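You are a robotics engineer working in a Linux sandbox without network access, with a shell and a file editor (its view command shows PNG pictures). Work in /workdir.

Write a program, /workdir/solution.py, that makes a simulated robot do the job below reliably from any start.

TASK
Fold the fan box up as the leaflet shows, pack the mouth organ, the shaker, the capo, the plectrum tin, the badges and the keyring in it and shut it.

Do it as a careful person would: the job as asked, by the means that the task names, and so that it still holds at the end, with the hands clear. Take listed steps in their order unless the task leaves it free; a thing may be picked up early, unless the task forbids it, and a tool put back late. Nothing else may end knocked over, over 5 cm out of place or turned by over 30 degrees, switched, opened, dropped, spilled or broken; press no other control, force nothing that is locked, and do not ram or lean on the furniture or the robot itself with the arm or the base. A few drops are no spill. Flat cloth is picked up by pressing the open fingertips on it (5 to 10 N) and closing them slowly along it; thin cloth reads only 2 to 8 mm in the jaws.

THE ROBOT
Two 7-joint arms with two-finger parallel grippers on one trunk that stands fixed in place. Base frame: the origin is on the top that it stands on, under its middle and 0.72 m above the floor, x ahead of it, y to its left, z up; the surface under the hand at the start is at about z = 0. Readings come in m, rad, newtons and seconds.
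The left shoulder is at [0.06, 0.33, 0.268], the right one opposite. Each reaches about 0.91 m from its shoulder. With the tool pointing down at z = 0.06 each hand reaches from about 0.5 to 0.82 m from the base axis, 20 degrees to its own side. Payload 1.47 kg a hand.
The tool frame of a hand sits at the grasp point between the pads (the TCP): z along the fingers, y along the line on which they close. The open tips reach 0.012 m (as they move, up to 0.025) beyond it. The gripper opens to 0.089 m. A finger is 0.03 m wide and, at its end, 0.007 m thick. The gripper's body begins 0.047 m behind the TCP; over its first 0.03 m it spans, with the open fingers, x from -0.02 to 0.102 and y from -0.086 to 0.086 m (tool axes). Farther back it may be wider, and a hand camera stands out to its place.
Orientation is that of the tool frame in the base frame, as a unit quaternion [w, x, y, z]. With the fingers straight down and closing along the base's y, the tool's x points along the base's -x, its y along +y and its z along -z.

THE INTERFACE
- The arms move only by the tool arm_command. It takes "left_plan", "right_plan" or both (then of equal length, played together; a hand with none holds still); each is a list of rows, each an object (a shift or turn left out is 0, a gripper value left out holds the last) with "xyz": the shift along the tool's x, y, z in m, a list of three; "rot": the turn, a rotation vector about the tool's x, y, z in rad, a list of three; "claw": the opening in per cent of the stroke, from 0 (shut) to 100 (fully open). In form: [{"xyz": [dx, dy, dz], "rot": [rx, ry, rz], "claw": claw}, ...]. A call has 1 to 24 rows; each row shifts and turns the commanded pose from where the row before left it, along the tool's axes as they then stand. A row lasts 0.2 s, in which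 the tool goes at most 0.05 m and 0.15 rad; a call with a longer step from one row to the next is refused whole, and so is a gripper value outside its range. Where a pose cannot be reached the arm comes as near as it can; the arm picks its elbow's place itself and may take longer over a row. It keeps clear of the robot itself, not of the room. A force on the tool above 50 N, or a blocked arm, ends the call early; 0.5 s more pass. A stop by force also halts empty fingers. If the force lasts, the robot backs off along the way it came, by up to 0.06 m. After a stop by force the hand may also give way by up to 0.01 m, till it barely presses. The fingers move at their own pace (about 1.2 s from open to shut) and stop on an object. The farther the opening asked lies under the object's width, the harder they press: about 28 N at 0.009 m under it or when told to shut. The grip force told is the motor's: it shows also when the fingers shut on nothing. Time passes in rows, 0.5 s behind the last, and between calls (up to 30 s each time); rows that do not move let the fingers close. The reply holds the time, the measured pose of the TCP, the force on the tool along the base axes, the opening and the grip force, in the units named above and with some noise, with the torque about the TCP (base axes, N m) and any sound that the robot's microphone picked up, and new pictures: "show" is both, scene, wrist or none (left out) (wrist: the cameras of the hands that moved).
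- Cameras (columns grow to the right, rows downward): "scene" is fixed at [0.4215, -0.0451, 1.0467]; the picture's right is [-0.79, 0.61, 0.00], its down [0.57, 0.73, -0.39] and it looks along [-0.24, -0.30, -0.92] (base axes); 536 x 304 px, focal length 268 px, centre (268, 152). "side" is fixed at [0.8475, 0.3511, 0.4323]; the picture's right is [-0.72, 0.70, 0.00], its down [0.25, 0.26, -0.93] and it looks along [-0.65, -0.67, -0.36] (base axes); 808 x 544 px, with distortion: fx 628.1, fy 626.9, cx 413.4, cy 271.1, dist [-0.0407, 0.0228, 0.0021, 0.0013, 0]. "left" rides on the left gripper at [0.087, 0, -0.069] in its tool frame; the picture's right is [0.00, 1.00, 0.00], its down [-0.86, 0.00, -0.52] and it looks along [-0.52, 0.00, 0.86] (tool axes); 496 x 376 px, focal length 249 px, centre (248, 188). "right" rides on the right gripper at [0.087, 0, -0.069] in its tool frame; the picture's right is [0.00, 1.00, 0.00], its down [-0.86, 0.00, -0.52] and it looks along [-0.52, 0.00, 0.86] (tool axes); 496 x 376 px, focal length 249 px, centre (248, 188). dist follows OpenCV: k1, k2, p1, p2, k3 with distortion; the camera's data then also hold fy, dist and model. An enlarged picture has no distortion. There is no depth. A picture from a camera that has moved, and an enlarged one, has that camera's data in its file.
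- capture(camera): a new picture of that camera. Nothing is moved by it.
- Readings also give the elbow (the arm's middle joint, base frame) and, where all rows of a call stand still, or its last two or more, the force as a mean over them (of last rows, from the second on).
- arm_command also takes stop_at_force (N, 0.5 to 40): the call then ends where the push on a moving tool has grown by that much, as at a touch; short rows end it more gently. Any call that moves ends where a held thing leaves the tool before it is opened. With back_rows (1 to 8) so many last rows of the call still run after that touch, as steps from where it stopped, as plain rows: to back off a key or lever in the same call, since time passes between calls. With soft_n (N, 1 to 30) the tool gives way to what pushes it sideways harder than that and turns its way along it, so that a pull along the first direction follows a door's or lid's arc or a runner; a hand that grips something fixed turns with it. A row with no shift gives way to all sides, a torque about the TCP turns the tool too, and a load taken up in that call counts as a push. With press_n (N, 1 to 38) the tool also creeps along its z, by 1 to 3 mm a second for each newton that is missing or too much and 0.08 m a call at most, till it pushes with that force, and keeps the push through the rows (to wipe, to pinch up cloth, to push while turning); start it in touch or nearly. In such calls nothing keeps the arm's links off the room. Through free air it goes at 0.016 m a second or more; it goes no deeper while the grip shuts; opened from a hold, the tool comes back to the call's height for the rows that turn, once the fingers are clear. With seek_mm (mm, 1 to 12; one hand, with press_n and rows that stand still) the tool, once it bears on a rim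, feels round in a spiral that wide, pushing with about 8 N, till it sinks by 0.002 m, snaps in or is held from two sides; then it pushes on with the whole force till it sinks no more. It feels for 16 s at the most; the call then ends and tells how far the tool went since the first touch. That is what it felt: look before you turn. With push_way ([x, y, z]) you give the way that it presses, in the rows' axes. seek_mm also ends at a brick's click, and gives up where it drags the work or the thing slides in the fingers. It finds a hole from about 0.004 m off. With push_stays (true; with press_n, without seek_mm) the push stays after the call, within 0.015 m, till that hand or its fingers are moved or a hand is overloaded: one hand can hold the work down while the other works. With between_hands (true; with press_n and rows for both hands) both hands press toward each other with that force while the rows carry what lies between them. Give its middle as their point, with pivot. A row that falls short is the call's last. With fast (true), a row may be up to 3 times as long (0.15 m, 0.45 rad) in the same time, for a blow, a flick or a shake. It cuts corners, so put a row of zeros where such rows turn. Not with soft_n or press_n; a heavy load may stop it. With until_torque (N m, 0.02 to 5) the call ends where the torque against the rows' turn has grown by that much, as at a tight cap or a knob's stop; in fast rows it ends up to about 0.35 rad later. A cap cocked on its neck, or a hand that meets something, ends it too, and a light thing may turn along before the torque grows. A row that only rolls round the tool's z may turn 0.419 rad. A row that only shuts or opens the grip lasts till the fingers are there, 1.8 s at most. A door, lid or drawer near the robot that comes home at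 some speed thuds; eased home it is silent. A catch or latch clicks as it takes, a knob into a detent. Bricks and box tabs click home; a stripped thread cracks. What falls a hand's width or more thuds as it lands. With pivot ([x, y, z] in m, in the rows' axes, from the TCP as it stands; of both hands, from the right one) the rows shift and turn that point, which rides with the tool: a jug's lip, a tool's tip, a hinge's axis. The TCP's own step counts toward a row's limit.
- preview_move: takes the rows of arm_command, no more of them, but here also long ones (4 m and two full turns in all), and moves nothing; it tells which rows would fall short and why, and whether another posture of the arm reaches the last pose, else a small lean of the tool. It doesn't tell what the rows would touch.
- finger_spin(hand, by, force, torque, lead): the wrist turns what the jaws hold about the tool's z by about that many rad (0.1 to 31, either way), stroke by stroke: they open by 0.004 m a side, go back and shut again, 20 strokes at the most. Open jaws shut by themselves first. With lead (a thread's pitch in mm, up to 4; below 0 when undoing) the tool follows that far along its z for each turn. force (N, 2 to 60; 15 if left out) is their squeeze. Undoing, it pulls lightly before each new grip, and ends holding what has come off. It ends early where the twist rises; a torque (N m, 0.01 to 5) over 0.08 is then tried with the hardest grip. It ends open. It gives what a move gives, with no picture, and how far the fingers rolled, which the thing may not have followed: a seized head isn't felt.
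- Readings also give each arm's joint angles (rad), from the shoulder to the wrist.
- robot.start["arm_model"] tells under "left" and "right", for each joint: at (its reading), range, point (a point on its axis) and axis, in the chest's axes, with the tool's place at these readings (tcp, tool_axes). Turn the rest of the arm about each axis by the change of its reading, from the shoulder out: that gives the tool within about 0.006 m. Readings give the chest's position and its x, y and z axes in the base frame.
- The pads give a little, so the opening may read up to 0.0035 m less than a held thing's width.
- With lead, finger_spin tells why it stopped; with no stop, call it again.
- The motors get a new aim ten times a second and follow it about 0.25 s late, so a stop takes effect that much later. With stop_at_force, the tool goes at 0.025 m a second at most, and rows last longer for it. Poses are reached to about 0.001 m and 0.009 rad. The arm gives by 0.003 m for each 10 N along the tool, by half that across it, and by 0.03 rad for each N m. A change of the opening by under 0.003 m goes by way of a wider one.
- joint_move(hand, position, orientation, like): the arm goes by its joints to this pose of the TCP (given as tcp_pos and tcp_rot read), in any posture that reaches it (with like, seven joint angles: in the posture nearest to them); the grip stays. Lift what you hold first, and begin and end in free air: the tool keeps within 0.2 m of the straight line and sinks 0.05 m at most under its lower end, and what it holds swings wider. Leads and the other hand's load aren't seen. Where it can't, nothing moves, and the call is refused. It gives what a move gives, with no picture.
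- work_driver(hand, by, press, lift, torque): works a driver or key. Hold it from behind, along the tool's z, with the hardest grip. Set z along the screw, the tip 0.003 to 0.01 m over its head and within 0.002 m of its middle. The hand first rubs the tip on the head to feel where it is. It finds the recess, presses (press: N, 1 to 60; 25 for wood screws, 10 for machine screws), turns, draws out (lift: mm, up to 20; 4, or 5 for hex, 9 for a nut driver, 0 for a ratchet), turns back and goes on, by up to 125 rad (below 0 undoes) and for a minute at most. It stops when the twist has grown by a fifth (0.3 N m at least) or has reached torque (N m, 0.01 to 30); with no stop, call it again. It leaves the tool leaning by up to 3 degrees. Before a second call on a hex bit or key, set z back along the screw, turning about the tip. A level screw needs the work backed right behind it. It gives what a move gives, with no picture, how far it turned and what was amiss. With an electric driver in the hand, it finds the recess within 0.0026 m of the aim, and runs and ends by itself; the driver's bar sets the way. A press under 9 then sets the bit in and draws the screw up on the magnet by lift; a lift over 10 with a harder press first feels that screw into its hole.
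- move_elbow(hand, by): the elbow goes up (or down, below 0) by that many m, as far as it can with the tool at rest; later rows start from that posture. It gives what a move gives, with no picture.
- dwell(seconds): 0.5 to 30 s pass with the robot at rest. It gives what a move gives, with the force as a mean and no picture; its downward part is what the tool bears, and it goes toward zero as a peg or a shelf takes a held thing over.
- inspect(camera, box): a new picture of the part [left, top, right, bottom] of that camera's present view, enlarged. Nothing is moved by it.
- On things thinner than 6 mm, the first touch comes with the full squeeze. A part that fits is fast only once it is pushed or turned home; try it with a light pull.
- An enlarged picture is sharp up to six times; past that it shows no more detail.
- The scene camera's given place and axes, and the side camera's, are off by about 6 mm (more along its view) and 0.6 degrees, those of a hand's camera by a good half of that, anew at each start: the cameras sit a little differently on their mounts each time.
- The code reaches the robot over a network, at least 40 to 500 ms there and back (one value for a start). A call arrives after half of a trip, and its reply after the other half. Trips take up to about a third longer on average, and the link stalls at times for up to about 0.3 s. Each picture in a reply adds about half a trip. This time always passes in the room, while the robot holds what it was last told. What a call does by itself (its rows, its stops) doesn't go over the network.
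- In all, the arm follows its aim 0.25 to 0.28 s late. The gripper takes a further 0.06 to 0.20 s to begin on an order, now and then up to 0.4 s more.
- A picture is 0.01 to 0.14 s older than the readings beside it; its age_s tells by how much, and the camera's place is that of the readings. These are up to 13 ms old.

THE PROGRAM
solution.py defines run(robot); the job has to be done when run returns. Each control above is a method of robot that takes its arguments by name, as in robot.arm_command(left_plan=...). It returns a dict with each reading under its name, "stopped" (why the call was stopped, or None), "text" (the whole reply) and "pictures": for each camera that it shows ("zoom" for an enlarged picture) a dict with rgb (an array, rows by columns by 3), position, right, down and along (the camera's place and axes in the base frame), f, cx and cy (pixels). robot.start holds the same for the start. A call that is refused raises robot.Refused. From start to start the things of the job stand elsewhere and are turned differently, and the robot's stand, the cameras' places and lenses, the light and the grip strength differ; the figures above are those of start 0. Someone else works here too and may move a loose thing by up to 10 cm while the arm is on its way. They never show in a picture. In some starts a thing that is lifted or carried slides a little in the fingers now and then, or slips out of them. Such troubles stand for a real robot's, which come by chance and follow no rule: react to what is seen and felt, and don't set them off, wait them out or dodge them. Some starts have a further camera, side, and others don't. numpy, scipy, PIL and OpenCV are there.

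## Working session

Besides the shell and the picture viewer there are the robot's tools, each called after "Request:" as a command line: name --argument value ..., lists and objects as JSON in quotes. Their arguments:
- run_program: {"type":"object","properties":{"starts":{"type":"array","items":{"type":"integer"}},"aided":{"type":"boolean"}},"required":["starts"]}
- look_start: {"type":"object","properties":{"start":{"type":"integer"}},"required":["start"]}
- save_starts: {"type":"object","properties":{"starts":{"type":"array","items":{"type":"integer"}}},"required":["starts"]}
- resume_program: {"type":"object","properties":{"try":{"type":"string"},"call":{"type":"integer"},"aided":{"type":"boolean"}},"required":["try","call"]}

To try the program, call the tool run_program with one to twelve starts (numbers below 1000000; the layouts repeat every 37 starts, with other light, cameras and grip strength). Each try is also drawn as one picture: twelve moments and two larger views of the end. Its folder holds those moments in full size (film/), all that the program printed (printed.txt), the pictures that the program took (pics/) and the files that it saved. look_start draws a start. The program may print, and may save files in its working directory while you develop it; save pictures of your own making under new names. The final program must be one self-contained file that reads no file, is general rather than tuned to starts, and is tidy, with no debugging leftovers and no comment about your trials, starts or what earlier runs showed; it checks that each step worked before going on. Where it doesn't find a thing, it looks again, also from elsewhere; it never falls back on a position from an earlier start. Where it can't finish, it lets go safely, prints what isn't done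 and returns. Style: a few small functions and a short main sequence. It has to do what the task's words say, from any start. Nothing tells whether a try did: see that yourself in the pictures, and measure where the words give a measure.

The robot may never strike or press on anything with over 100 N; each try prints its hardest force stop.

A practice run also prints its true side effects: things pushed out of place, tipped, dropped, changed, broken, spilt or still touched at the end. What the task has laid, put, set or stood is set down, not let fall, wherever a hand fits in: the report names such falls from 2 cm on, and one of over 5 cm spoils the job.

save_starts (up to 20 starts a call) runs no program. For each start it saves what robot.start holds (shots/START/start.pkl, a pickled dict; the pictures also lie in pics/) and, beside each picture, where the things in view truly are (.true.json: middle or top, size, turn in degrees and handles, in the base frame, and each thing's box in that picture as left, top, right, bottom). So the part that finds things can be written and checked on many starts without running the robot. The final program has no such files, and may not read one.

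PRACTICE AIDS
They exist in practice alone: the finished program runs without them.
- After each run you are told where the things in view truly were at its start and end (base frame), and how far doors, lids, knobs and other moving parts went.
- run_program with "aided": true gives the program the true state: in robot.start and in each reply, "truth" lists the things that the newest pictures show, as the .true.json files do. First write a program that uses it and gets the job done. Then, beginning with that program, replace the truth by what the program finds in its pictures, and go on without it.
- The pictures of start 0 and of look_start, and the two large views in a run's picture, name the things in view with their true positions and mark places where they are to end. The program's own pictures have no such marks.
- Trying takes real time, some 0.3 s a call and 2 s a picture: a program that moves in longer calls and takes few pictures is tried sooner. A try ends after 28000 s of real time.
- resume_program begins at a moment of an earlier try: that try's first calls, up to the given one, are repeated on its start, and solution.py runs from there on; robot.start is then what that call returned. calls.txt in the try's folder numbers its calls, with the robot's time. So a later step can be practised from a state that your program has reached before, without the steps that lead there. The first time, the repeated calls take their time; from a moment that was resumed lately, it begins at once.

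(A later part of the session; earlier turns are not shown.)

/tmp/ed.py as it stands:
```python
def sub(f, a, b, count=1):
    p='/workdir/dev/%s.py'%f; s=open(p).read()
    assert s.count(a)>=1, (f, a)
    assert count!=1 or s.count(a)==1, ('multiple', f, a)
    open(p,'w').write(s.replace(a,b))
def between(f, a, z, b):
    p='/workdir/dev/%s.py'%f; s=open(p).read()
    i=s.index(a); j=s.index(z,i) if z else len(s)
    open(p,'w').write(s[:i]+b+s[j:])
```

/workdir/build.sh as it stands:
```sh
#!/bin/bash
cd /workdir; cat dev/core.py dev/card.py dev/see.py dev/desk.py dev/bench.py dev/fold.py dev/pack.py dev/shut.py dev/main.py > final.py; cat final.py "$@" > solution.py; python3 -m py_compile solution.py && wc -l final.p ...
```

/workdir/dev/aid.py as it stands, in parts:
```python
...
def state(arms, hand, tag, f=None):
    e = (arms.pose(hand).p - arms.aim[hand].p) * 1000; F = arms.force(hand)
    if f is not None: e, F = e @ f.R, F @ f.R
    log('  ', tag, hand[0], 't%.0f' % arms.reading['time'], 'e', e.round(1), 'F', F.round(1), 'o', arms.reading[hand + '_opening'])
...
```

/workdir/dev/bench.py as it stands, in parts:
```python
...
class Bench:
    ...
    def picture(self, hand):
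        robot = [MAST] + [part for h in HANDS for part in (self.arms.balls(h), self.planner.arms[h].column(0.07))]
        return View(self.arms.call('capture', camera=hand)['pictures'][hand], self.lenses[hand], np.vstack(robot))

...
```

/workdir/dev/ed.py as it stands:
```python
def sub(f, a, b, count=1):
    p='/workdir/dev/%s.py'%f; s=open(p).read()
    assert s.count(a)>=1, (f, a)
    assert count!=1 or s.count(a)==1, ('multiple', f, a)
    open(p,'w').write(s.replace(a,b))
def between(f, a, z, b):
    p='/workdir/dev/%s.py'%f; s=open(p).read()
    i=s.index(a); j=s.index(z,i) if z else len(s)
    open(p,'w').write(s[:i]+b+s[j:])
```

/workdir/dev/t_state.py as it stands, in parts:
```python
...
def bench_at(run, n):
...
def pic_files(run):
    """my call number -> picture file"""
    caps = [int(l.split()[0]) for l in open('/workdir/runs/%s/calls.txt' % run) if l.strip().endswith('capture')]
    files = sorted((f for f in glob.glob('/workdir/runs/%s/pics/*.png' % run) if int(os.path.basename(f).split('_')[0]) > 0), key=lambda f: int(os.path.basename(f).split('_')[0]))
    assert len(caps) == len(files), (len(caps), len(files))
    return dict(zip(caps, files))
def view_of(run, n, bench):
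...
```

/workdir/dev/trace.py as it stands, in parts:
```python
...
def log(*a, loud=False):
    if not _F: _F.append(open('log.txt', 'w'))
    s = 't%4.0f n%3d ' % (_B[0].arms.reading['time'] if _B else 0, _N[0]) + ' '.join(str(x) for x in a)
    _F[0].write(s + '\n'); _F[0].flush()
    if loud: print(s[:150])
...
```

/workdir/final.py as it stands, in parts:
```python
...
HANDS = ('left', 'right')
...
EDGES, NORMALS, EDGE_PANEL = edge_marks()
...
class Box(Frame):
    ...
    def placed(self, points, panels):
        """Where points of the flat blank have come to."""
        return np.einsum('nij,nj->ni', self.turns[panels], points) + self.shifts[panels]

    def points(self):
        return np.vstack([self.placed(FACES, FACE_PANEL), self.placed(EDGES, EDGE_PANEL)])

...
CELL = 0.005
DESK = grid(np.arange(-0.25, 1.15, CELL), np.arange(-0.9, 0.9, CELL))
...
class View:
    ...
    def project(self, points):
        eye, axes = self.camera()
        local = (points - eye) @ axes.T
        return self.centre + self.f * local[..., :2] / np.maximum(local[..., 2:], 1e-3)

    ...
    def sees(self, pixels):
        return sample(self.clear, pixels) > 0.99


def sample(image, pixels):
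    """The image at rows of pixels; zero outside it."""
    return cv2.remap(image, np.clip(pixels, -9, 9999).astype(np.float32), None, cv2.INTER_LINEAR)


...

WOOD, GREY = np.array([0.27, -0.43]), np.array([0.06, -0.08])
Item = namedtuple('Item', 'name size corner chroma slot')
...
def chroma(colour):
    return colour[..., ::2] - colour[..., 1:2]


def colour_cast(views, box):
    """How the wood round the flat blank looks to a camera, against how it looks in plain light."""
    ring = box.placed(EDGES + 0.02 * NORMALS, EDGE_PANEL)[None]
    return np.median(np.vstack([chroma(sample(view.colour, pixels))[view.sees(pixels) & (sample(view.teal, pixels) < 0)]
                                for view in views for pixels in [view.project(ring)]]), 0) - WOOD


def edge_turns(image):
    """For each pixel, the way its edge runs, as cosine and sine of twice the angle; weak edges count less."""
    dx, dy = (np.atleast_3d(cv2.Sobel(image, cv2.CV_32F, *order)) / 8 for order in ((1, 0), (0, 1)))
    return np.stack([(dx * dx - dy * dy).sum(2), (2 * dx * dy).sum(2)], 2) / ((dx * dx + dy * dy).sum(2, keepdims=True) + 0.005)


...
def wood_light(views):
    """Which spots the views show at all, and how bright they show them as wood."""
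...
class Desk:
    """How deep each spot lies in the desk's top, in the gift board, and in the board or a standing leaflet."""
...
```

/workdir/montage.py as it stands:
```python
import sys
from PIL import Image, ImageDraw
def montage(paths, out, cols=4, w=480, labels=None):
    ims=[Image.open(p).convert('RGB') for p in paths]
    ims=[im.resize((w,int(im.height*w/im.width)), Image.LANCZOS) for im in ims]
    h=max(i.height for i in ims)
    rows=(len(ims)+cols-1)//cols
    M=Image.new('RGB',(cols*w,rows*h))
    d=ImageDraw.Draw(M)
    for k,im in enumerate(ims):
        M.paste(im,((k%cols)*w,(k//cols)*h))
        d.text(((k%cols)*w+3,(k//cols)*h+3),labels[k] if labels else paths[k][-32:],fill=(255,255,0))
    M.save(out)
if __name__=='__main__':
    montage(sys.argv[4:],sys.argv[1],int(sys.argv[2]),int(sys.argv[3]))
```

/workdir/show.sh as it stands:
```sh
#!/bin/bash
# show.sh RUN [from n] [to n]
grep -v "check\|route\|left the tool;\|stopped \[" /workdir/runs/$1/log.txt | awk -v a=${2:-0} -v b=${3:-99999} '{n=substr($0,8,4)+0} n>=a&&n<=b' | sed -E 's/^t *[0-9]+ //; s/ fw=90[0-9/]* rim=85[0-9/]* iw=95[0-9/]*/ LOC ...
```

```bash
cd /workdir && mkdir -p keep/074 && cp dev/{core,card,see,desk,bench,fold,pack,shut,main}.py keep/074/; ./show.sh 074_start28 | grep -v "station \['back wall'\]" | head -42 | cut -c1-170; for s in 27 30 31 32 33 34 35 36 22; do echo "== $s"; grep -E "TROUBLE" runs/074_start$s/log.txt | cut -c1-150 | head -5; done
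```

```text
n 27 box (0.243, 0.164, 33.6) 
n 27 STAGE ['r side', 'l side']
n 27 plan l 6 52 room 0.024
n 50 edge 0.002 [12.61 11.38 2.14]
n 71 box (0.244, 0.163, 33.5) a0.94 rs=92 rfe=-43 rbe=-39
n 71 plan r 4 14 room 0.013
n 92 edge 0.002 [-13.64 -11.2 18.1 ]
n113 box (0.244, 0.162, 33.6) a0.92 rs=92 rfe=-44 rbe=-39 ls=91 lfe=-42 lbe=-40
n113 STAGE ['r front ear', 'l front ear']
n113 plan r 2 36 room 0.036
n136 box (0.243, 0.163, 33.5) a0.90 rs=84 rfe=82 rbe=-40 ls=91 lfe=-41 lbe=-41
n136 plan r 4 35 room 0.032
n161 box (0.242, 0.163, 33.6) a0.91 rs=84 rfe=81 rbe=-40 ls=84 lfe=80 lbe=-41
n161 STAGE ['r back ear', 'l back ear']
n161 station ['r back ear', 'l back ear', 'front wall'] -0.016 (0.340, 0.160, 43.6)
n161 station ['r back ear'] 0.040 (0.260, 0.160, 3.6)
n176 box (0.260, 0.155, 4.8) a0.92 rs=92 rfe=79 rbe=-40 ls=85 lfe=81 lbe=-50
n176 plan l 0 45 room 0.039
n203 box (0.260, 0.153, 4.9) a0.93 rs=83 rfe=82 rbe=78 ls=85 lfe=81 lbe=-46
n203 station ['l back ear', 'front wall', 'inner wall'] 0.004 (0.400, 0.160, -15.1)
n203 station ['l back ear'] 0.032 (0.460, 0.160, 4.9)
n218 box (0.460, 0.159, 4.6) a0.94 rs=92 rfe=77 rbe=79 ls=84 lfe=81 lbe=-45
n218 plan l 4 19 room 0.033
n245 box (0.461, 0.158, 4.5) a0.93 rs=93 rfe=76 rbe=79 ls=83 lfe=81 lbe=80
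n245 STAGE ['front wall']
n245 plan r 0 20 room 0.035
n263 TROUBLE the box has been moved
n264 heard: thud
n265 heard: thud
n284 TROUBLE the box is not to be seen
n299 TROUBLE the box is not to be seen
n314 TROUBLE the box is not to be seen
n329 TROUBLE the box is not to be seen
n344 TROUBLE the box is not to be seen
n359 TROUBLE the box is not to be seen
n374 TROUBLE the box is not to be seen
n389 TROUBLE the box is not to be seen
n404 TROUBLE the box is not to be seen
n419 TROUBLE the box is not to be seen
n434 TROUBLE the box is not to be seen
n434 TROUBLE the box is not to be seen
n434 END
== 27
== 30
== 31
== 32
t  93 n 40 TROUBLE the left hand was stopped (stopped in row 15 (left hand): the force on the tool passed its limit at 50 N (the readings are from aft
t 451 n236 TROUBLE the left hand was stopped (stopped in row 3 (left hand): the force on the tool changed by as much as was asked; the commanded pose 
t1099 n591 TROUBLE the box has been moved
== 33
== 34
t 461 n238 TROUBLE the right hand was stopped (stopped in row 3 (right hand): the force on the tool changed by as much as was asked; the commanded pos
t 488 n251 TROUBLE the right hand was stopped (stopped in row 3 (right hand): the force on the tool changed by as much as was asked; the commanded pos
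t 647 n329 TROUBLE the pad slips off the edge of the card
== 35
t1163 n642 TROUBLE the right hand was stopped (stopped in row 14 (right hand): the held thing left the tool; the commanded pose is now the measured on
t1204 n663 TROUBLE the left hand was stopped (stopped in row 15 (left hand): the held thing left the tool; the commanded pose is now the measured one)
== 36
t 107 n 54 TROUBLE the right hand was stopped (stopped in row 3 (left hand): the force on the tool passed its limit at 50 N (the readings are from aft
== 22
t 131 n 69 TROUBLE joint_move was refused (it found no way there; nothing moved)
```

View /workdir/runs/074_start28/film.png

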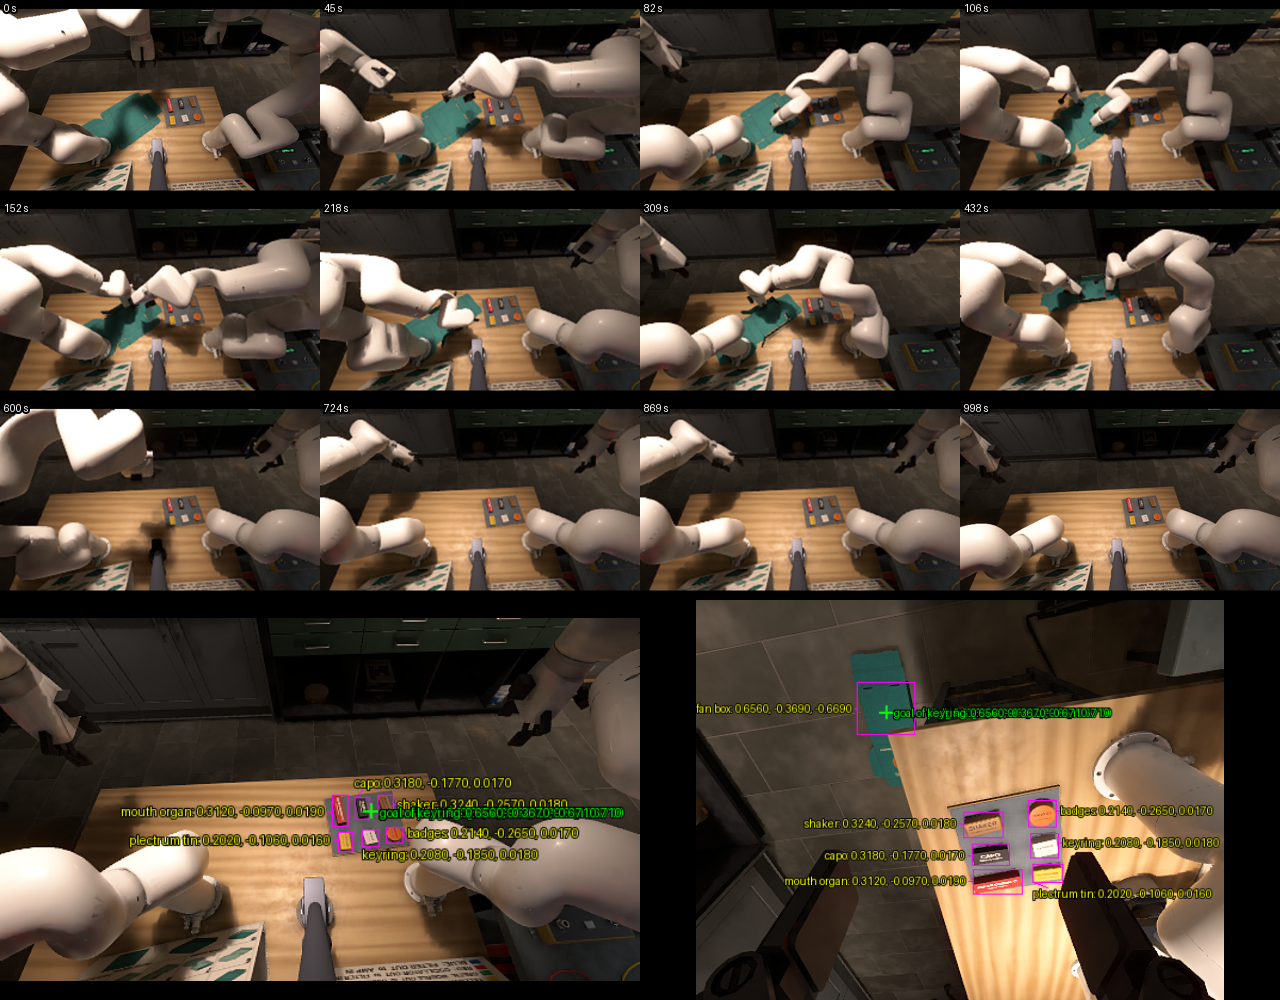

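```bash
cd /workdir && grep -E "^n(24[6-9]|25[0-9]|26[0-6]) " runs/074_start28/moves.txt | cut -c1-165; awk '$0 ~ /n2(4[5-9]|5[0-9]|6[0-5]) /' runs/074_start28/log.txt | cut -c1-100; python3 - <<'E'
exec(open('/workdir/dev/t_state.py').read())
p=pic_files('074_start28'); fs=[f for n,f in p.items() if 243<=n<=263]; print([n for n in p if 243<=n<=263])
os.system('python3 /workdir/montage.py /tmp/m.png 3 420 '+' '.join(fs))
E
echo; grep -E "^n(3[7-9]|4[0-1]) " runs/074_start32/moves.txt | cut -c1-100; grep -E "^n(4[6-9]|5[0-5]) " runs/074_start36/moves.txt | cut -c1-165;  grep -E "^n(6[4-9]|7[0-1]) " runs/074_start22/moves.txt | cut -c1-165
```

```text
n246 t447 joint l l p[0.5334 0.2731 0.1495] F[0.1 0.3 0. ] o0.0001 | r p[0.4606 0.1158 0.254 ] F[ 0.   0.7 -0.5] o0.0000
n248 t448 arm_c ['l2'] l p[0.5105 0.2704 0.1097] F[-0.2  0.   0.9] o0.0001 | r p[0.4605 0.116  0.254 ] F[0.7 1.2 0.6] o0.0000
n249 t452 arm_c ['l3'] l p[0.4688 0.268  0.0396] F[ 0.6 -0.2  0. ] o0.0001 | r p[0.4605 0.116  0.254 ] F[ 0.4  0.  -0.1] o0.0000
n251 t454 arm_c ['l4'] l p[0.4689 0.2681 0.039 ] F[ 0.06 -0.19 -0.28] o0.0001 | r p[0.4605 0.116  0.254 ] F[-0.2  -0.03 -0.01] o0.0000
n252 t456 arm_c ['l9'] l p[0.4636 0.2675 0.0293] F[ 1.81 -0.14  4.71] o0.0001 | r p[0.4605 0.116  0.254 ] F[-0.15 -0.06 -0.06] o0.0000
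n253 t458 arm_c ['l4'] l p[0.4641 0.2672 0.0288] F[ 0.81  1.19 10.41] o0.0001 | r p[0.4604 0.116  0.254 ] F[ 0.   -0.01 -0.19] o0.0000
n254 t459 arm_c ['l4'] l p[0.4647 0.267  0.0284] F[ 1.43  2.75 12.85] o0.0001 | r p[0.4604 0.116  0.2541] F[-0.12 -0.34  0.41] o0.0000
n255 t460 arm_c ['l4'] l p[0.4659 0.2663 0.0275] F[ 1.59  2.73 17.78] o0.0001 | r p[0.4604 0.116  0.2541] F[0.08 0.18 0.2 ] o0.0000
n256 t462 arm_c ['l3'] l p[0.4663 0.2661 0.0272] F[ 2.14  3.37 18.41] o0.0001 | r p[0.4604 0.116  0.2541] F[-0.01  0.    0.13] o0.0000
n257 t463 arm_c ['l3'] l p[0.4671 0.266  0.0271] F[ 1.76  3.25 22.34] o0.0001 | r p[0.4604 0.116  0.2541] F[ 0.16 -0.05  0.02] o0.0000
n258 t465 joint r l p[0.4675 0.2658 0.0268] F[ 3.5  3.  21.7] o0.0001 | r p[ 0.4752 -0.0187  0.1508] F[ 0.1  0.  -0.2] o0.0000
n259 t468 arm_c ['r1'] l p[0.4676 0.2658 0.0265] F[ 3.56  2.39 20.9 ] o0.0001 | r p[ 0.4751 -0.0193  0.1504] F[ 0.05 -0.1   0.12] o0.0856
n261 t469 arm_c ['r2'] l p[0.4677 0.2658 0.0265] F[ 3.6  2.5 20. ] o0.0001 | r p[ 0.4749 -0.0144  0.111 ] F[ 0.1 -0.7  1. ] o0.0856
n262 t473 arm_c ['r3'] l p[0.4678 0.2657 0.0264] F[ 3.9  2.1 19.4] o0.0001 | r p[ 0.4724 -0.0065  0.0261] F[ 0.  -0.3 -0.5] o0.0856
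n264 t475 arm_c ['l4'] l p[0.5394 0.2701 0.1478] F[-0.7  0.  -0.8] o0.0001 | r p[ 0.472  -0.0065  0.0254] F[-0.2 -1.1  0.8] o0.0856
n265 t478 joint l l p[0.331  0.4793 0.3598] F[ 1.1 -1.1  0.1] o0.0001 | r p[ 0.4723 -0.0065  0.0256] F[-0.6 -0.4  0.2] o0.0856
n266 t479 arm_c ['r4'] l p[0.331  0.4792 0.3599] F[ 0.4  0.2 -0.8] o0.0001 | r p[ 0.4751 -0.0187  0.1501] F[ 0.3 -0.3 -0.1] o0.0856
t 443 n245   box (0.4610, 0.1587, 4.5) agree 0.93  rs=93 rfe=76 rbe=79 ls=83 lfe=81 lbe=80
t 443 n245 STAGE ['front wall'] real 594
t 443 n245   plan right 0 20 room 0.035
t 447 n247     check 5 0.94
t 452 n250     check 10 0.72
t 468 n260     check 5 0.39
t 473 n263 TROUBLE the box has been moved
t 475 n264       heard: thud
t 478 n265       heard: thud
[244, 245, 247, 250, 260, 263]

n37 t86 arm_c ['l3'] l p[0.3232 0.3902 0.0273] F[ 0.56 -0.09  4.91] o0.0000 | r p[ 0.3293 -0.4797  0
n38 t88 arm_c ['l3'] l p[0.3233 0.3901 0.027 ] F[-1.78  2.38 11.16] o0.0000 | r p[ 0.3292 -0.4797  0
n39 t89 arm_c ['l3'] l p[0.3232 0.3902 0.027 ] F[ 0.02 -0.45 10.66] o0.0000 | r p[ 0.3292 -0.4797  0
n40 t93 arm_c ['l22'] l p[0.3236 0.2923 0.0275] F[-0.6  1.7  4.6] o0.0000 | r p[ 0.3293 -0.4797  0.3
n41 t94 arm_c ['l4'] l p[0.3475 0.2921 0.1508] F[-0.1 -1.2 -0.2] o0.0000 | r p[ 0.3293 -0.4797  0.35
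n46 t93 arm_c ['r2'] l p[0.4078 0.1379 0.0291] F[ 1.7  2.9 29. ] o0.0000 | r p[0.2151 0.1345 0.11  ] F[-0.5 -0.9  0.3] o0.0500
n47 t97 arm_c ['r3'] l p[0.4078 0.1378 0.0291] F[ 1.8  2.  30.7] o0.0000 | r p[0.2224 0.1339 0.0314] F[ 0.1 -0.1 -0.1] o0.0500
n49 t99 arm_c ['r4'] l p[0.4078 0.1378 0.0291] F[ 1.63  2.11 29.38] o0.0000 | r p[0.2229 0.1335 0.0312] F[ 0.22 -0.16  0.1 ] o0.0500
n50 t101 arm_c ['r6'] l p[0.4078 0.1378 0.0291] F[ 1.69  2.03 29.61] o0.0000 | r p[0.2242 0.1336 0.0258] F[-0.55 -1.09  4.31] o0.0500
n51 t103 arm_c ['r7'] l p[0.4078 0.1378 0.0291] F[ 1.67  2.46 29.72] o0.0000 | r p[0.2343 0.1337 0.0252] F[-10.36  -1.92   5.29] o0.0520
n52 t104 arm_c ['r4'] l p[0.4079 0.1378 0.0291] F[ 1.84  1.71 29.64] o0.0000 | r p[0.2351 0.1335 0.0251] F[-14.44  -2.02   6.25] o0.0526
n53 t106 arm_c ['r3'] l p[0.408  0.1378 0.0291] F[ 1.9   2.1  29.05] o0.0000 | r p[0.2359 0.1339 0.025 ] F[-15.92  -1.79   6.67] o0.0532
n54 t107 arm_c ['r7'] l p[0.4086 0.1374 0.0303] F[0.3 0.1 3.1] o0.0000 | r p[0.2367 0.1332 0.0256] F[ 0.8 -1.3  2.7] o0.0500
n55 t108 arm_c ['l4'] l p[0.4592 0.1923 0.1651] F[0.5 0.5 1. ] o0.0000 | r p[0.236  0.1337 0.0255] F[0.6 0.1 1. ] o0.0500
n64 t123 arm_c ['l4'] l p[0.2611 0.119  0.0439] F[ 8.71  3.71 12.44] o0.0000 | r p[0.1629 0.1153 0.0309] F[-5.44 -2.88 29.94] o0.0000
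n65 t125 arm_c ['l4'] l p[0.2602 0.119  0.0427] F[ 4.56  1.2  13.9 ] o0.0000 | r p[0.1629 0.1153 0.0309] F[-5.42 -2.52 29.82] o0.0000
n66 t126 arm_c ['l4'] l p[0.2601 0.119  0.0422] F[ 3.76 -0.01 18.58] o0.0000 | r p[0.1629 0.1153 0.0309] F[-5.58 -2.84 30.  ] o0.0000
n67 t128 arm_c ['l6'] l p[0.2643 0.1213 0.092 ] F[-0.6  0.3 -0.3] o0.0000 | r p[0.1629 0.1153 0.0309] F[-5.  -3.2 30.2] o0.0000
n68 t129 arm_c ['l2'] l p[0.2717 0.1202 0.149 ] F[ 0.1 -0.5 -0.6] o0.0000 | r p[0.1629 0.1153 0.0309] F[-5.5 -1.5 30.7] o0.0000
n69 t131 arm_c ['r4'] l p[0.2718 0.1203 0.1492] F[0.1 0.4 0.4] o0.0000 | r p[0.1606 0.032  0.152 ] F[-0.5  0.  -0.4] o0.0000
n70 t134 joint l l p[0.3298 0.4804 0.3601] F[-0.3 -0.1 -0.6] o0.0000 | r p[0.1606 0.033  0.1522] F[ 0.9 -0.2  0. ] o0.0000
n71 t137 joint r l p[0.3302 0.4799 0.3599] F[-0.3  0.1  1.1] o0.0000 | r p[ 0.3295 -0.4803  0.3604] F[0.1 0.3 0.2] o0.0000
```

View /tmp/m.png

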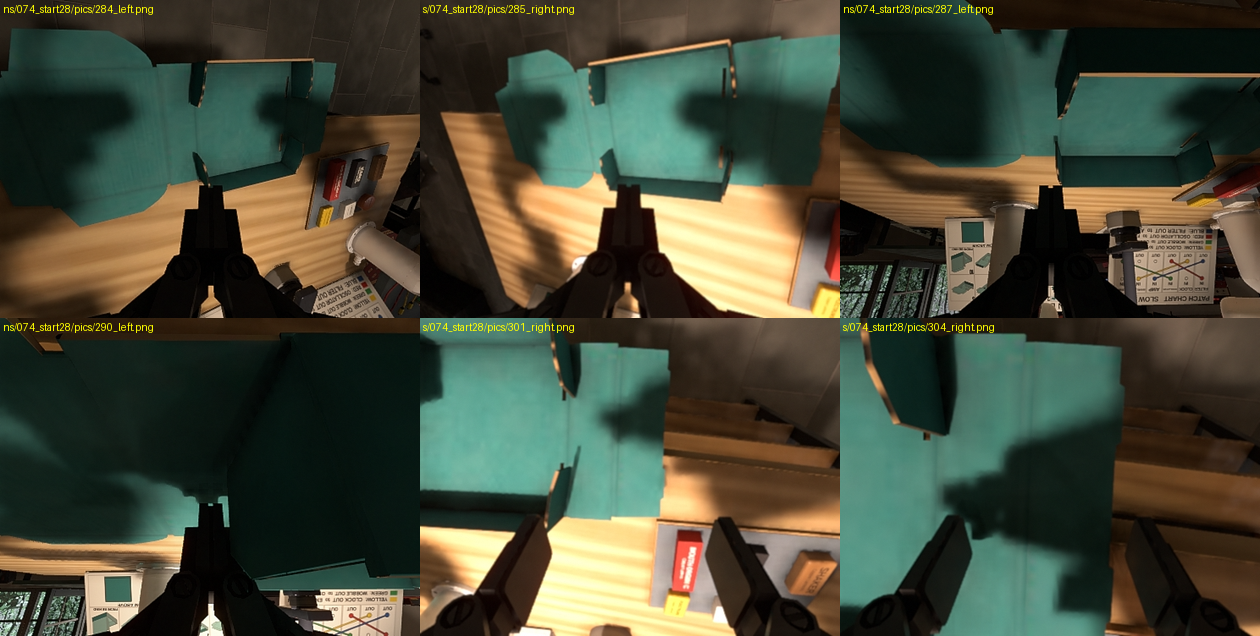

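```bash
cd /workdir && cat > dev/t_top.py <<'E'
exec(open('/workdir/dev/t_state.py').read())
def survey_views(run):
    first=int(os.path.basename(sorted(glob.glob('/workdir/runs/%s/*_state.pkl'%run))[0])[:4])
    b=bench_at(run,first); return b,[view_of(run,n,b) for n in pic_files(run) if n<=first]
def mosaic(b,views,desk):
    ims=[]
    for v in views:
        px=v.project(DESK); im=sample(v.picture['rgb'],px).astype(float); im[~v.sees(px)]=np.nan; ims.append(im)
    im=np.nan_to_num(np.nanmedian(ims,0)).astype(np.uint8)
    im[abs(desk.top)<0.006]=(255,255,0); im[abs(desk.taken)<0.006]=(255,0,255)
    for p in desk.sheet_balls: 
        i,j=np.round((p[:2]-DESK[0,0,:2])/CELL).astype(int); im[min(i,len(im)-1),j]=(0,0,255)
    light=wood_light(views)[1]; l=np.dstack([light.clip(0,255)]*3).astype(np.uint8); l[abs(desk.top)<0.006]=(255,255,0)
    return np.hstack([im[::-1,::-1,::-1],l[::-1,::-1,::-1]])
if __name__=='__main__':
    import warnings; warnings.simplefilter('ignore'); fs=[]
    for run in sys.argv[1:]:
        b,views=survey_views(run); fs.append('/tmp/top_%s.png'%run); cv2.imwrite(fs[-1],mosaic(b,views,b.desk)); p=DESK[b.desk.top>0]; print(run,p.min(0),p.max(0))
    os.system('python3 /workdir/montage.py /tmp/m.png 2 720 '+' '.join(fs))
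E
python3 dev/t_top.py 074_start{28,27,36,32,35} 072_start29
```

```text
074_start28 [-0.185 -0.45   0.   ] [0.53  0.745 0.   ]
074_start27 [-0.12 -0.4   0.  ] [0.51 0.8  0.  ]
074_start36 [-0.18 -0.4   0.  ] [0.515 0.815 0.   ]
074_start32 [-0.215 -0.4    0.   ] [0.51 0.8  0.  ]
074_start35 [-0.14 -0.6   0.  ] [0.51  0.605 0.   ]
072_start29 [ 0.185 -0.295  0.   ] [0.73  0.845 0.   ]
```

View /tmp/m.png

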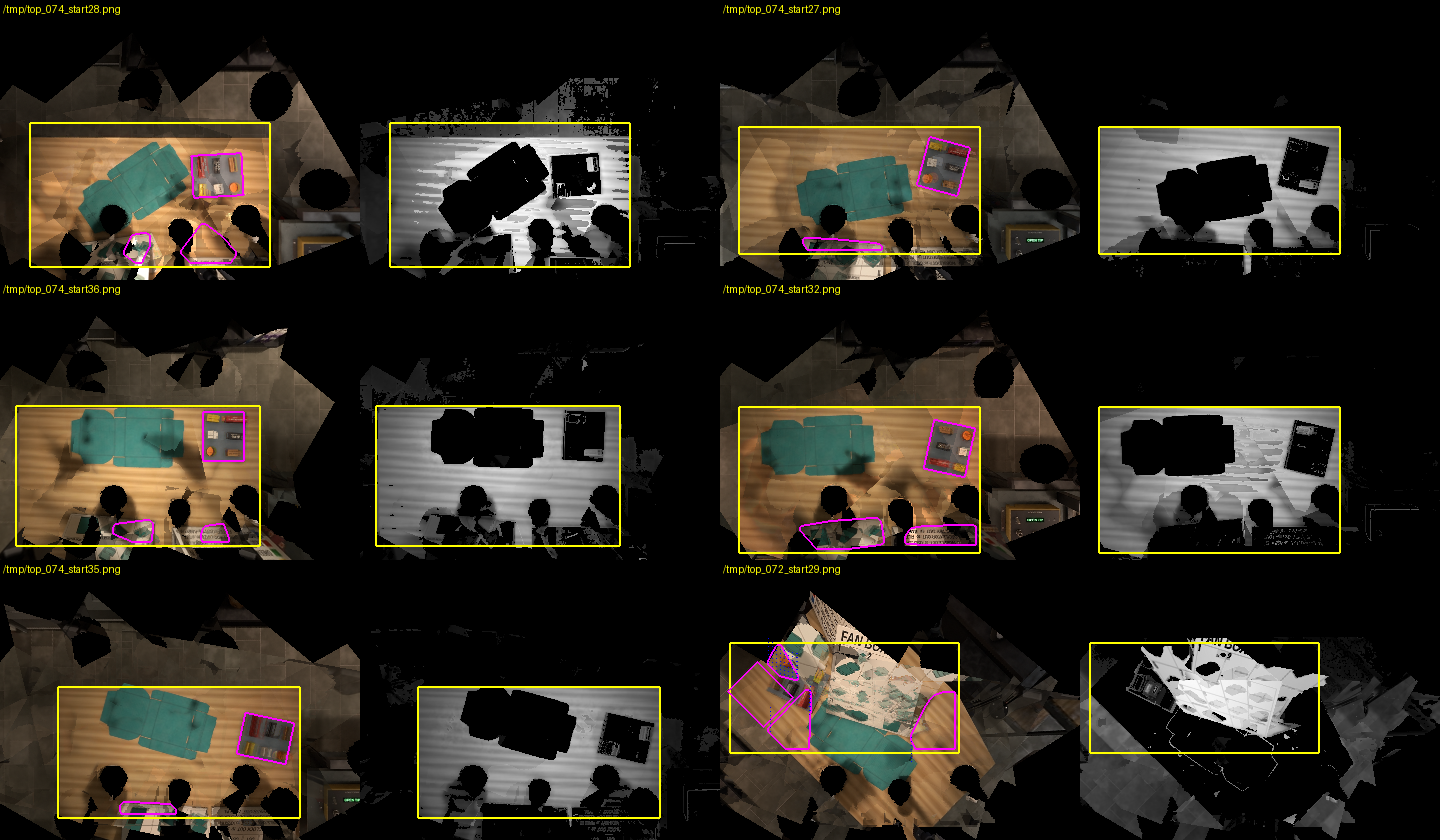

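```bash
cd /workdir && cat dev/survey_only.py && ./build.sh dev/trace.py dev/survey_only.py && cat > /tmp/t7.py <<'E'
exec(open('/workdir/dev/t_top.py').read().split("if __name__")[0])
np.set_printoptions(precision=2,suppress=True)
for run in sys.argv[1:]:
    b,views=survey_views(run); box=b.box; print(run,[l[1] for l in b.state['lenses'].values()])
    ring = box.placed(EDGES + 0.02 * NORMALS, EDGE_PANEL)[None]; pts=box.points()[None]
    for v in views:
        px=v.project(ring); ok=v.sees(px)&(sample(v.teal,px)<0); c=chroma(sample(v.colour,px))[ok]; rgb=sample(v.picture['rgb'],px)[ok]
        p2=v.project(pts); o2=v.sees(p2)&(sample(v.teal,p2)>0.5)
        if len(c)>20 and o2.any(): print('  ',len(c),np.percentile(c[:,0]-c[:,1],[10,25,50,75,90]),np.median(c,0),'sat %.2f'%(rgb.max(1)>245).mean(),np.median(rgb,0),'card',np.median(chroma(sample(v.colour,p2))[o2],0))
E
python3 /tmp/t7.py 074_start28 072_start29 074_start35
```

```text
_ALL = []
_wrap(Bench, 'picture', after=lambda v, b, hand: _ALL.append((hand, v)))
def run(robot):
    bench = Bench(robot)
    try:
        bench.survey()
        v = bench.view_from_above(bench.desk.middle_of_board, 0.32)
        print([(it.name[:4], round(float(s), 2), p) for it in ITEMS for s, p in [spot(bench, v, it, bench.desk.middle_of_board, 0.2, 0.6)]])
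    except Exception: print(_tb.format_exc()[-600:])
    _pickle.dump(dict(views=[(h, v.picture, v.clear.astype(np.float16)) for h, v in _ALL], lenses={h: tuple(l) for h, l in bench.lenses.items()}, box=(*bench.box.c[:2], bench.box.yaw)), open('survey.pkl', 'wb'))
1735 final.py
074_start28 [array([ 0.04, -0.03]), array([-0.08,  0.07])]
   146 [0.68 0.72 0.78 0.82 0.87] [ 0.31 -0.46] sat 0.01 [175. 129.  81.] card [-0.52 -0.13]
   150 [0.66 0.69 0.75 0.81 0.89] [ 0.29 -0.45] sat 0.00 [174.  127.5  80. ] card [-0.51 -0.12]
   114 [0.28 0.36 0.49 0.58 0.68] [ 0.17 -0.33] sat 0.92 [255. 212. 152.] card [-0.44 -0.11]
   143 [0.65 0.72 0.77 0.85 1.01] [ 0.3  -0.47] sat 0.00 [181. 134.  80.] card [-0.53 -0.13]
   158 [0.37 0.44 0.54 0.78 0.91] [ 0.18 -0.38] sat 0.68 [254.  212.  143.5] card [-0.44 -0.12]
   152 [0.65 0.73 0.78 0.84 0.93] [ 0.31 -0.48] sat 0.00 [169.5 125.   76. ] card [-0.53 -0.13]
   157 [0.39 0.52 0.67 0.81 0.93] [ 0.27 -0.4 ] sat 0.57 [249. 188. 122.] card [-0.44 -0.12]
   80 [0.61 0.64 0.7  0.76 0.82] [ 0.28 -0.42] sat 0.00 [190. 143.  94.] card [-0.52 -0.12]
072_start29 [array([-0.12,  0.22]), array([-0.14,  0.23])]
   189 [0.27 0.29 0.3  0.77 0.91] [ 0.14 -0.17] sat 0.00 [179. 150. 127.] card [-0.51 -0.12]
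   239 [0.28 0.29 0.33 0.81 0.86] [ 0.15 -0.2 ] sat 0.00 [183. 144. 107.] card [-0.52 -0.12]
   87 [0.11 0.16 0.35 0.68 0.83] [ 0.17 -0.18] sat 0.00 [118.  97.  72.] card [-0.52 -0.12]
   186 [0.2  0.23 0.27 0.64 0.76] [ 0.11 -0.16] sat 0.45 [237.5 210.5 182.5] card [-0.51 -0.12]
   219 [0.23 0.28 0.56 0.73 0.81] [ 0.23 -0.34] sat 0.00 [105.  77.  54.] card [-0.55 -0.1 ]
   225 [0.26 0.29 0.34 0.77 0.85] [ 0.14 -0.22] sat 0.01 [134. 103.  72.] card [-0.51 -0.12]
   230 [0.28 0.29 0.34 0.77 0.88] [ 0.15 -0.2 ] sat 0.01 [190.5 151.5 108.5] card [-0.51 -0.12]
   224 [0.25 0.26 0.33 0.79 0.9 ] [ 0.14 -0.19] sat 0.00 [175.5 138.   98.5] card [-0.52 -0.12]
   96 [0.28 0.29 0.68 0.72 0.81] [ 0.28 -0.4 ] sat 0.00 [179. 133.  87.] card [-0.52 -0.12]
074_start35 [array([-0., -0.]), array([ 0.04, -0.01])]
   118 [0.37 0.58 0.66 0.69 0.73] [ 0.25 -0.4 ] sat 0.00 [148.  113.5  72.5] card [-0.57 -0.1 ]
   183 [0.57 0.65 0.69 0.73 0.77] [ 0.27 -0.42] sat 0.00 [163. 123.  79.] card [-0.56 -0.1 ]
   87 [0.58 0.63 0.69 0.73 0.78] [ 0.29 -0.39] sat 0.00 [205. 152.  98.] card [-0.51 -0.1 ]
   187 [0.62 0.67 0.72 0.79 0.85] [ 0.3  -0.42] sat 0.00 [169. 122.  79.] card [-0.52 -0.11]
   153 [0.6  0.69 0.76 0.84 0.95] [ 0.29 -0.47] sat 0.00 [144. 106.  64.] card [-0.57 -0.11]
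   182 [0.51 0.68 0.79 0.88 0.97] [ 0.32 -0.46] sat 0.00 [147.5 103.   62. ] card [-0.51 -0.11]
   152 [0.38 0.63 0.7  0.78 0.88] [ 0.27 -0.44] sat 0.00 [157.5 118.   74.5] card [-0.57 -0.1 ]
   175 [0.64 0.7  0.77 0.87 0.96] [ 0.32 -0.46] sat 0.00 [153. 108.  64.] card [-0.52 -0.11]
   57 [0.56 0.61 0.64 0.69 0.73] [ 0.26 -0.38] sat 0.00 [150. 115.  76.] card [-0.57 -0.1 ]
   27 [0.68 0.7  0.73 0.78 0.79] [ 0.3  -0.43] sat 0.00 [188. 138.  89.] card [-0.5 -0.1]
```

```bash
cd /workdir && python3 - <<'E'
exec(open('/tmp/ed.py').read())
between('desk','def colour_cast','def edge_turns','''def colour_cast(views, box):
    """How the wood round the flat blank looks to a camera, where it does not glare, against how it looks in plain light."""
    ring = box.placed(EDGES + 0.02 * NORMALS, EDGE_PANEL)[None]
    colours = np.vstack([sample(view.colour, pixels)[view.sees(pixels)] for view in views for pixels in [view.project(ring)]])
    casts = chroma(colours[colours.max(1) < GLARE]) - WOOD
    return np.median(np.vstack([casts[np.linalg.norm(casts, axis=1) < 0.18], np.zeros((9, 2))]), 0)


''')
sub('desk','WOOD, GREY = np.array([0.27, -0.43]), np.array([0.06, -0.08])','WOOD, GREY, GLARE = np.array([0.27, -0.43]), np.array([0.06, -0.08]), np.log(248)')
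E
./build.sh dev/trace.py dev/survey_only.py; cat > dev/t_top.py <<'E'
exec(open('/workdir/dev/t_state.py').read())
import warnings; warnings.simplefilter('ignore'); np.set_printoptions(precision=3,suppress=True)
def survey_views(run):
    first=int(os.path.basename(sorted(glob.glob('/workdir/runs/%s/*_state.pkl'%run))[0])[:4])
    b=bench_at(run,first); files=pic_files(run); views=[view_of(run,n,b) for n in files if n<=first]
    for h in HANDS:
        mine=[v for v,f in zip(views,files.values()) if h in f]; c=colour_cast([v for v in mine if v in views[:8]],b.box)
        for v in mine: v.lens.cast[:]=c
    return b,views
def mosaic(b,views,desk):
    ims=[]
    for v in views:
        px=v.project(DESK); im=sample(v.picture['rgb'],px).astype(float); im[~v.sees(px)]=np.nan; ims.append(im)
    im=np.nan_to_num(np.nanmedian(ims,0)).astype(np.uint8)
    im[abs(desk.top)<0.006]=(255,255,0); im[abs(desk.taken)<0.006]=(255,0,255)
    for p in desk.sheet_balls: 
        i,j=np.round((p[:2]-DESK[0,0,:2])/CELL).astype(int); im[min(i,len(im)-1),j]=(0,0,255)
    light=wood_light(views)[1]; l=np.dstack([light.clip(0,255)]*3).astype(np.uint8); l[abs(desk.top)<0.006]=(255,255,0)
    return np.hstack([im[::-1,::-1,::-1],l[::-1,::-1,::-1]])[20:]
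if __name__=='__main__':
    fs=[]
    for run in sys.argv[1:]:
        b,views=survey_views(run); d=Desk(views,b.box); fs.append('/tmp/top_%s.png'%run); cv2.imwrite(fs[-1],mosaic(b,views,d)); p=DESK[d.top>0]; print(run,p.min(0)[:2],p.max(0)[:2],views[0].lens.cast,views[2].lens.cast)
    os.system('python3 /workdir/montage.py /tmp/m.png 2 720 '+' '.join(fs))
E
python3 dev/t_top.py 074_start{28,34} 072_start29 071_start{23,20,10}
```

```text
1736 final.py
074_start28 [-0.135 -0.45 ] [0.46 0.75] [ 0.031 -0.027] [ 0.073 -0.048]
074_start34 [-0.06 -0.75] [0.675 0.445] [ 0.051 -0.056] [-0.006 -0.046]
072_start29 [-0.185 -0.45 ] [0.69  0.815] [ 0.049 -0.019] [ 0.04  -0.026]
071_start23 [-0.2   -0.275] [0.995 0.41 ] [ 0.044 -0.061] [ 0.001 -0.013]
071_start20 [-0.11 -0.4 ] [0.585 0.795] [ 0.014 -0.031] [ 0.056 -0.058]
071_start10 [-0.06 -0.45] [0.74  0.745] [ 0.021 -0.019] [ 0.035 -0.022]
```

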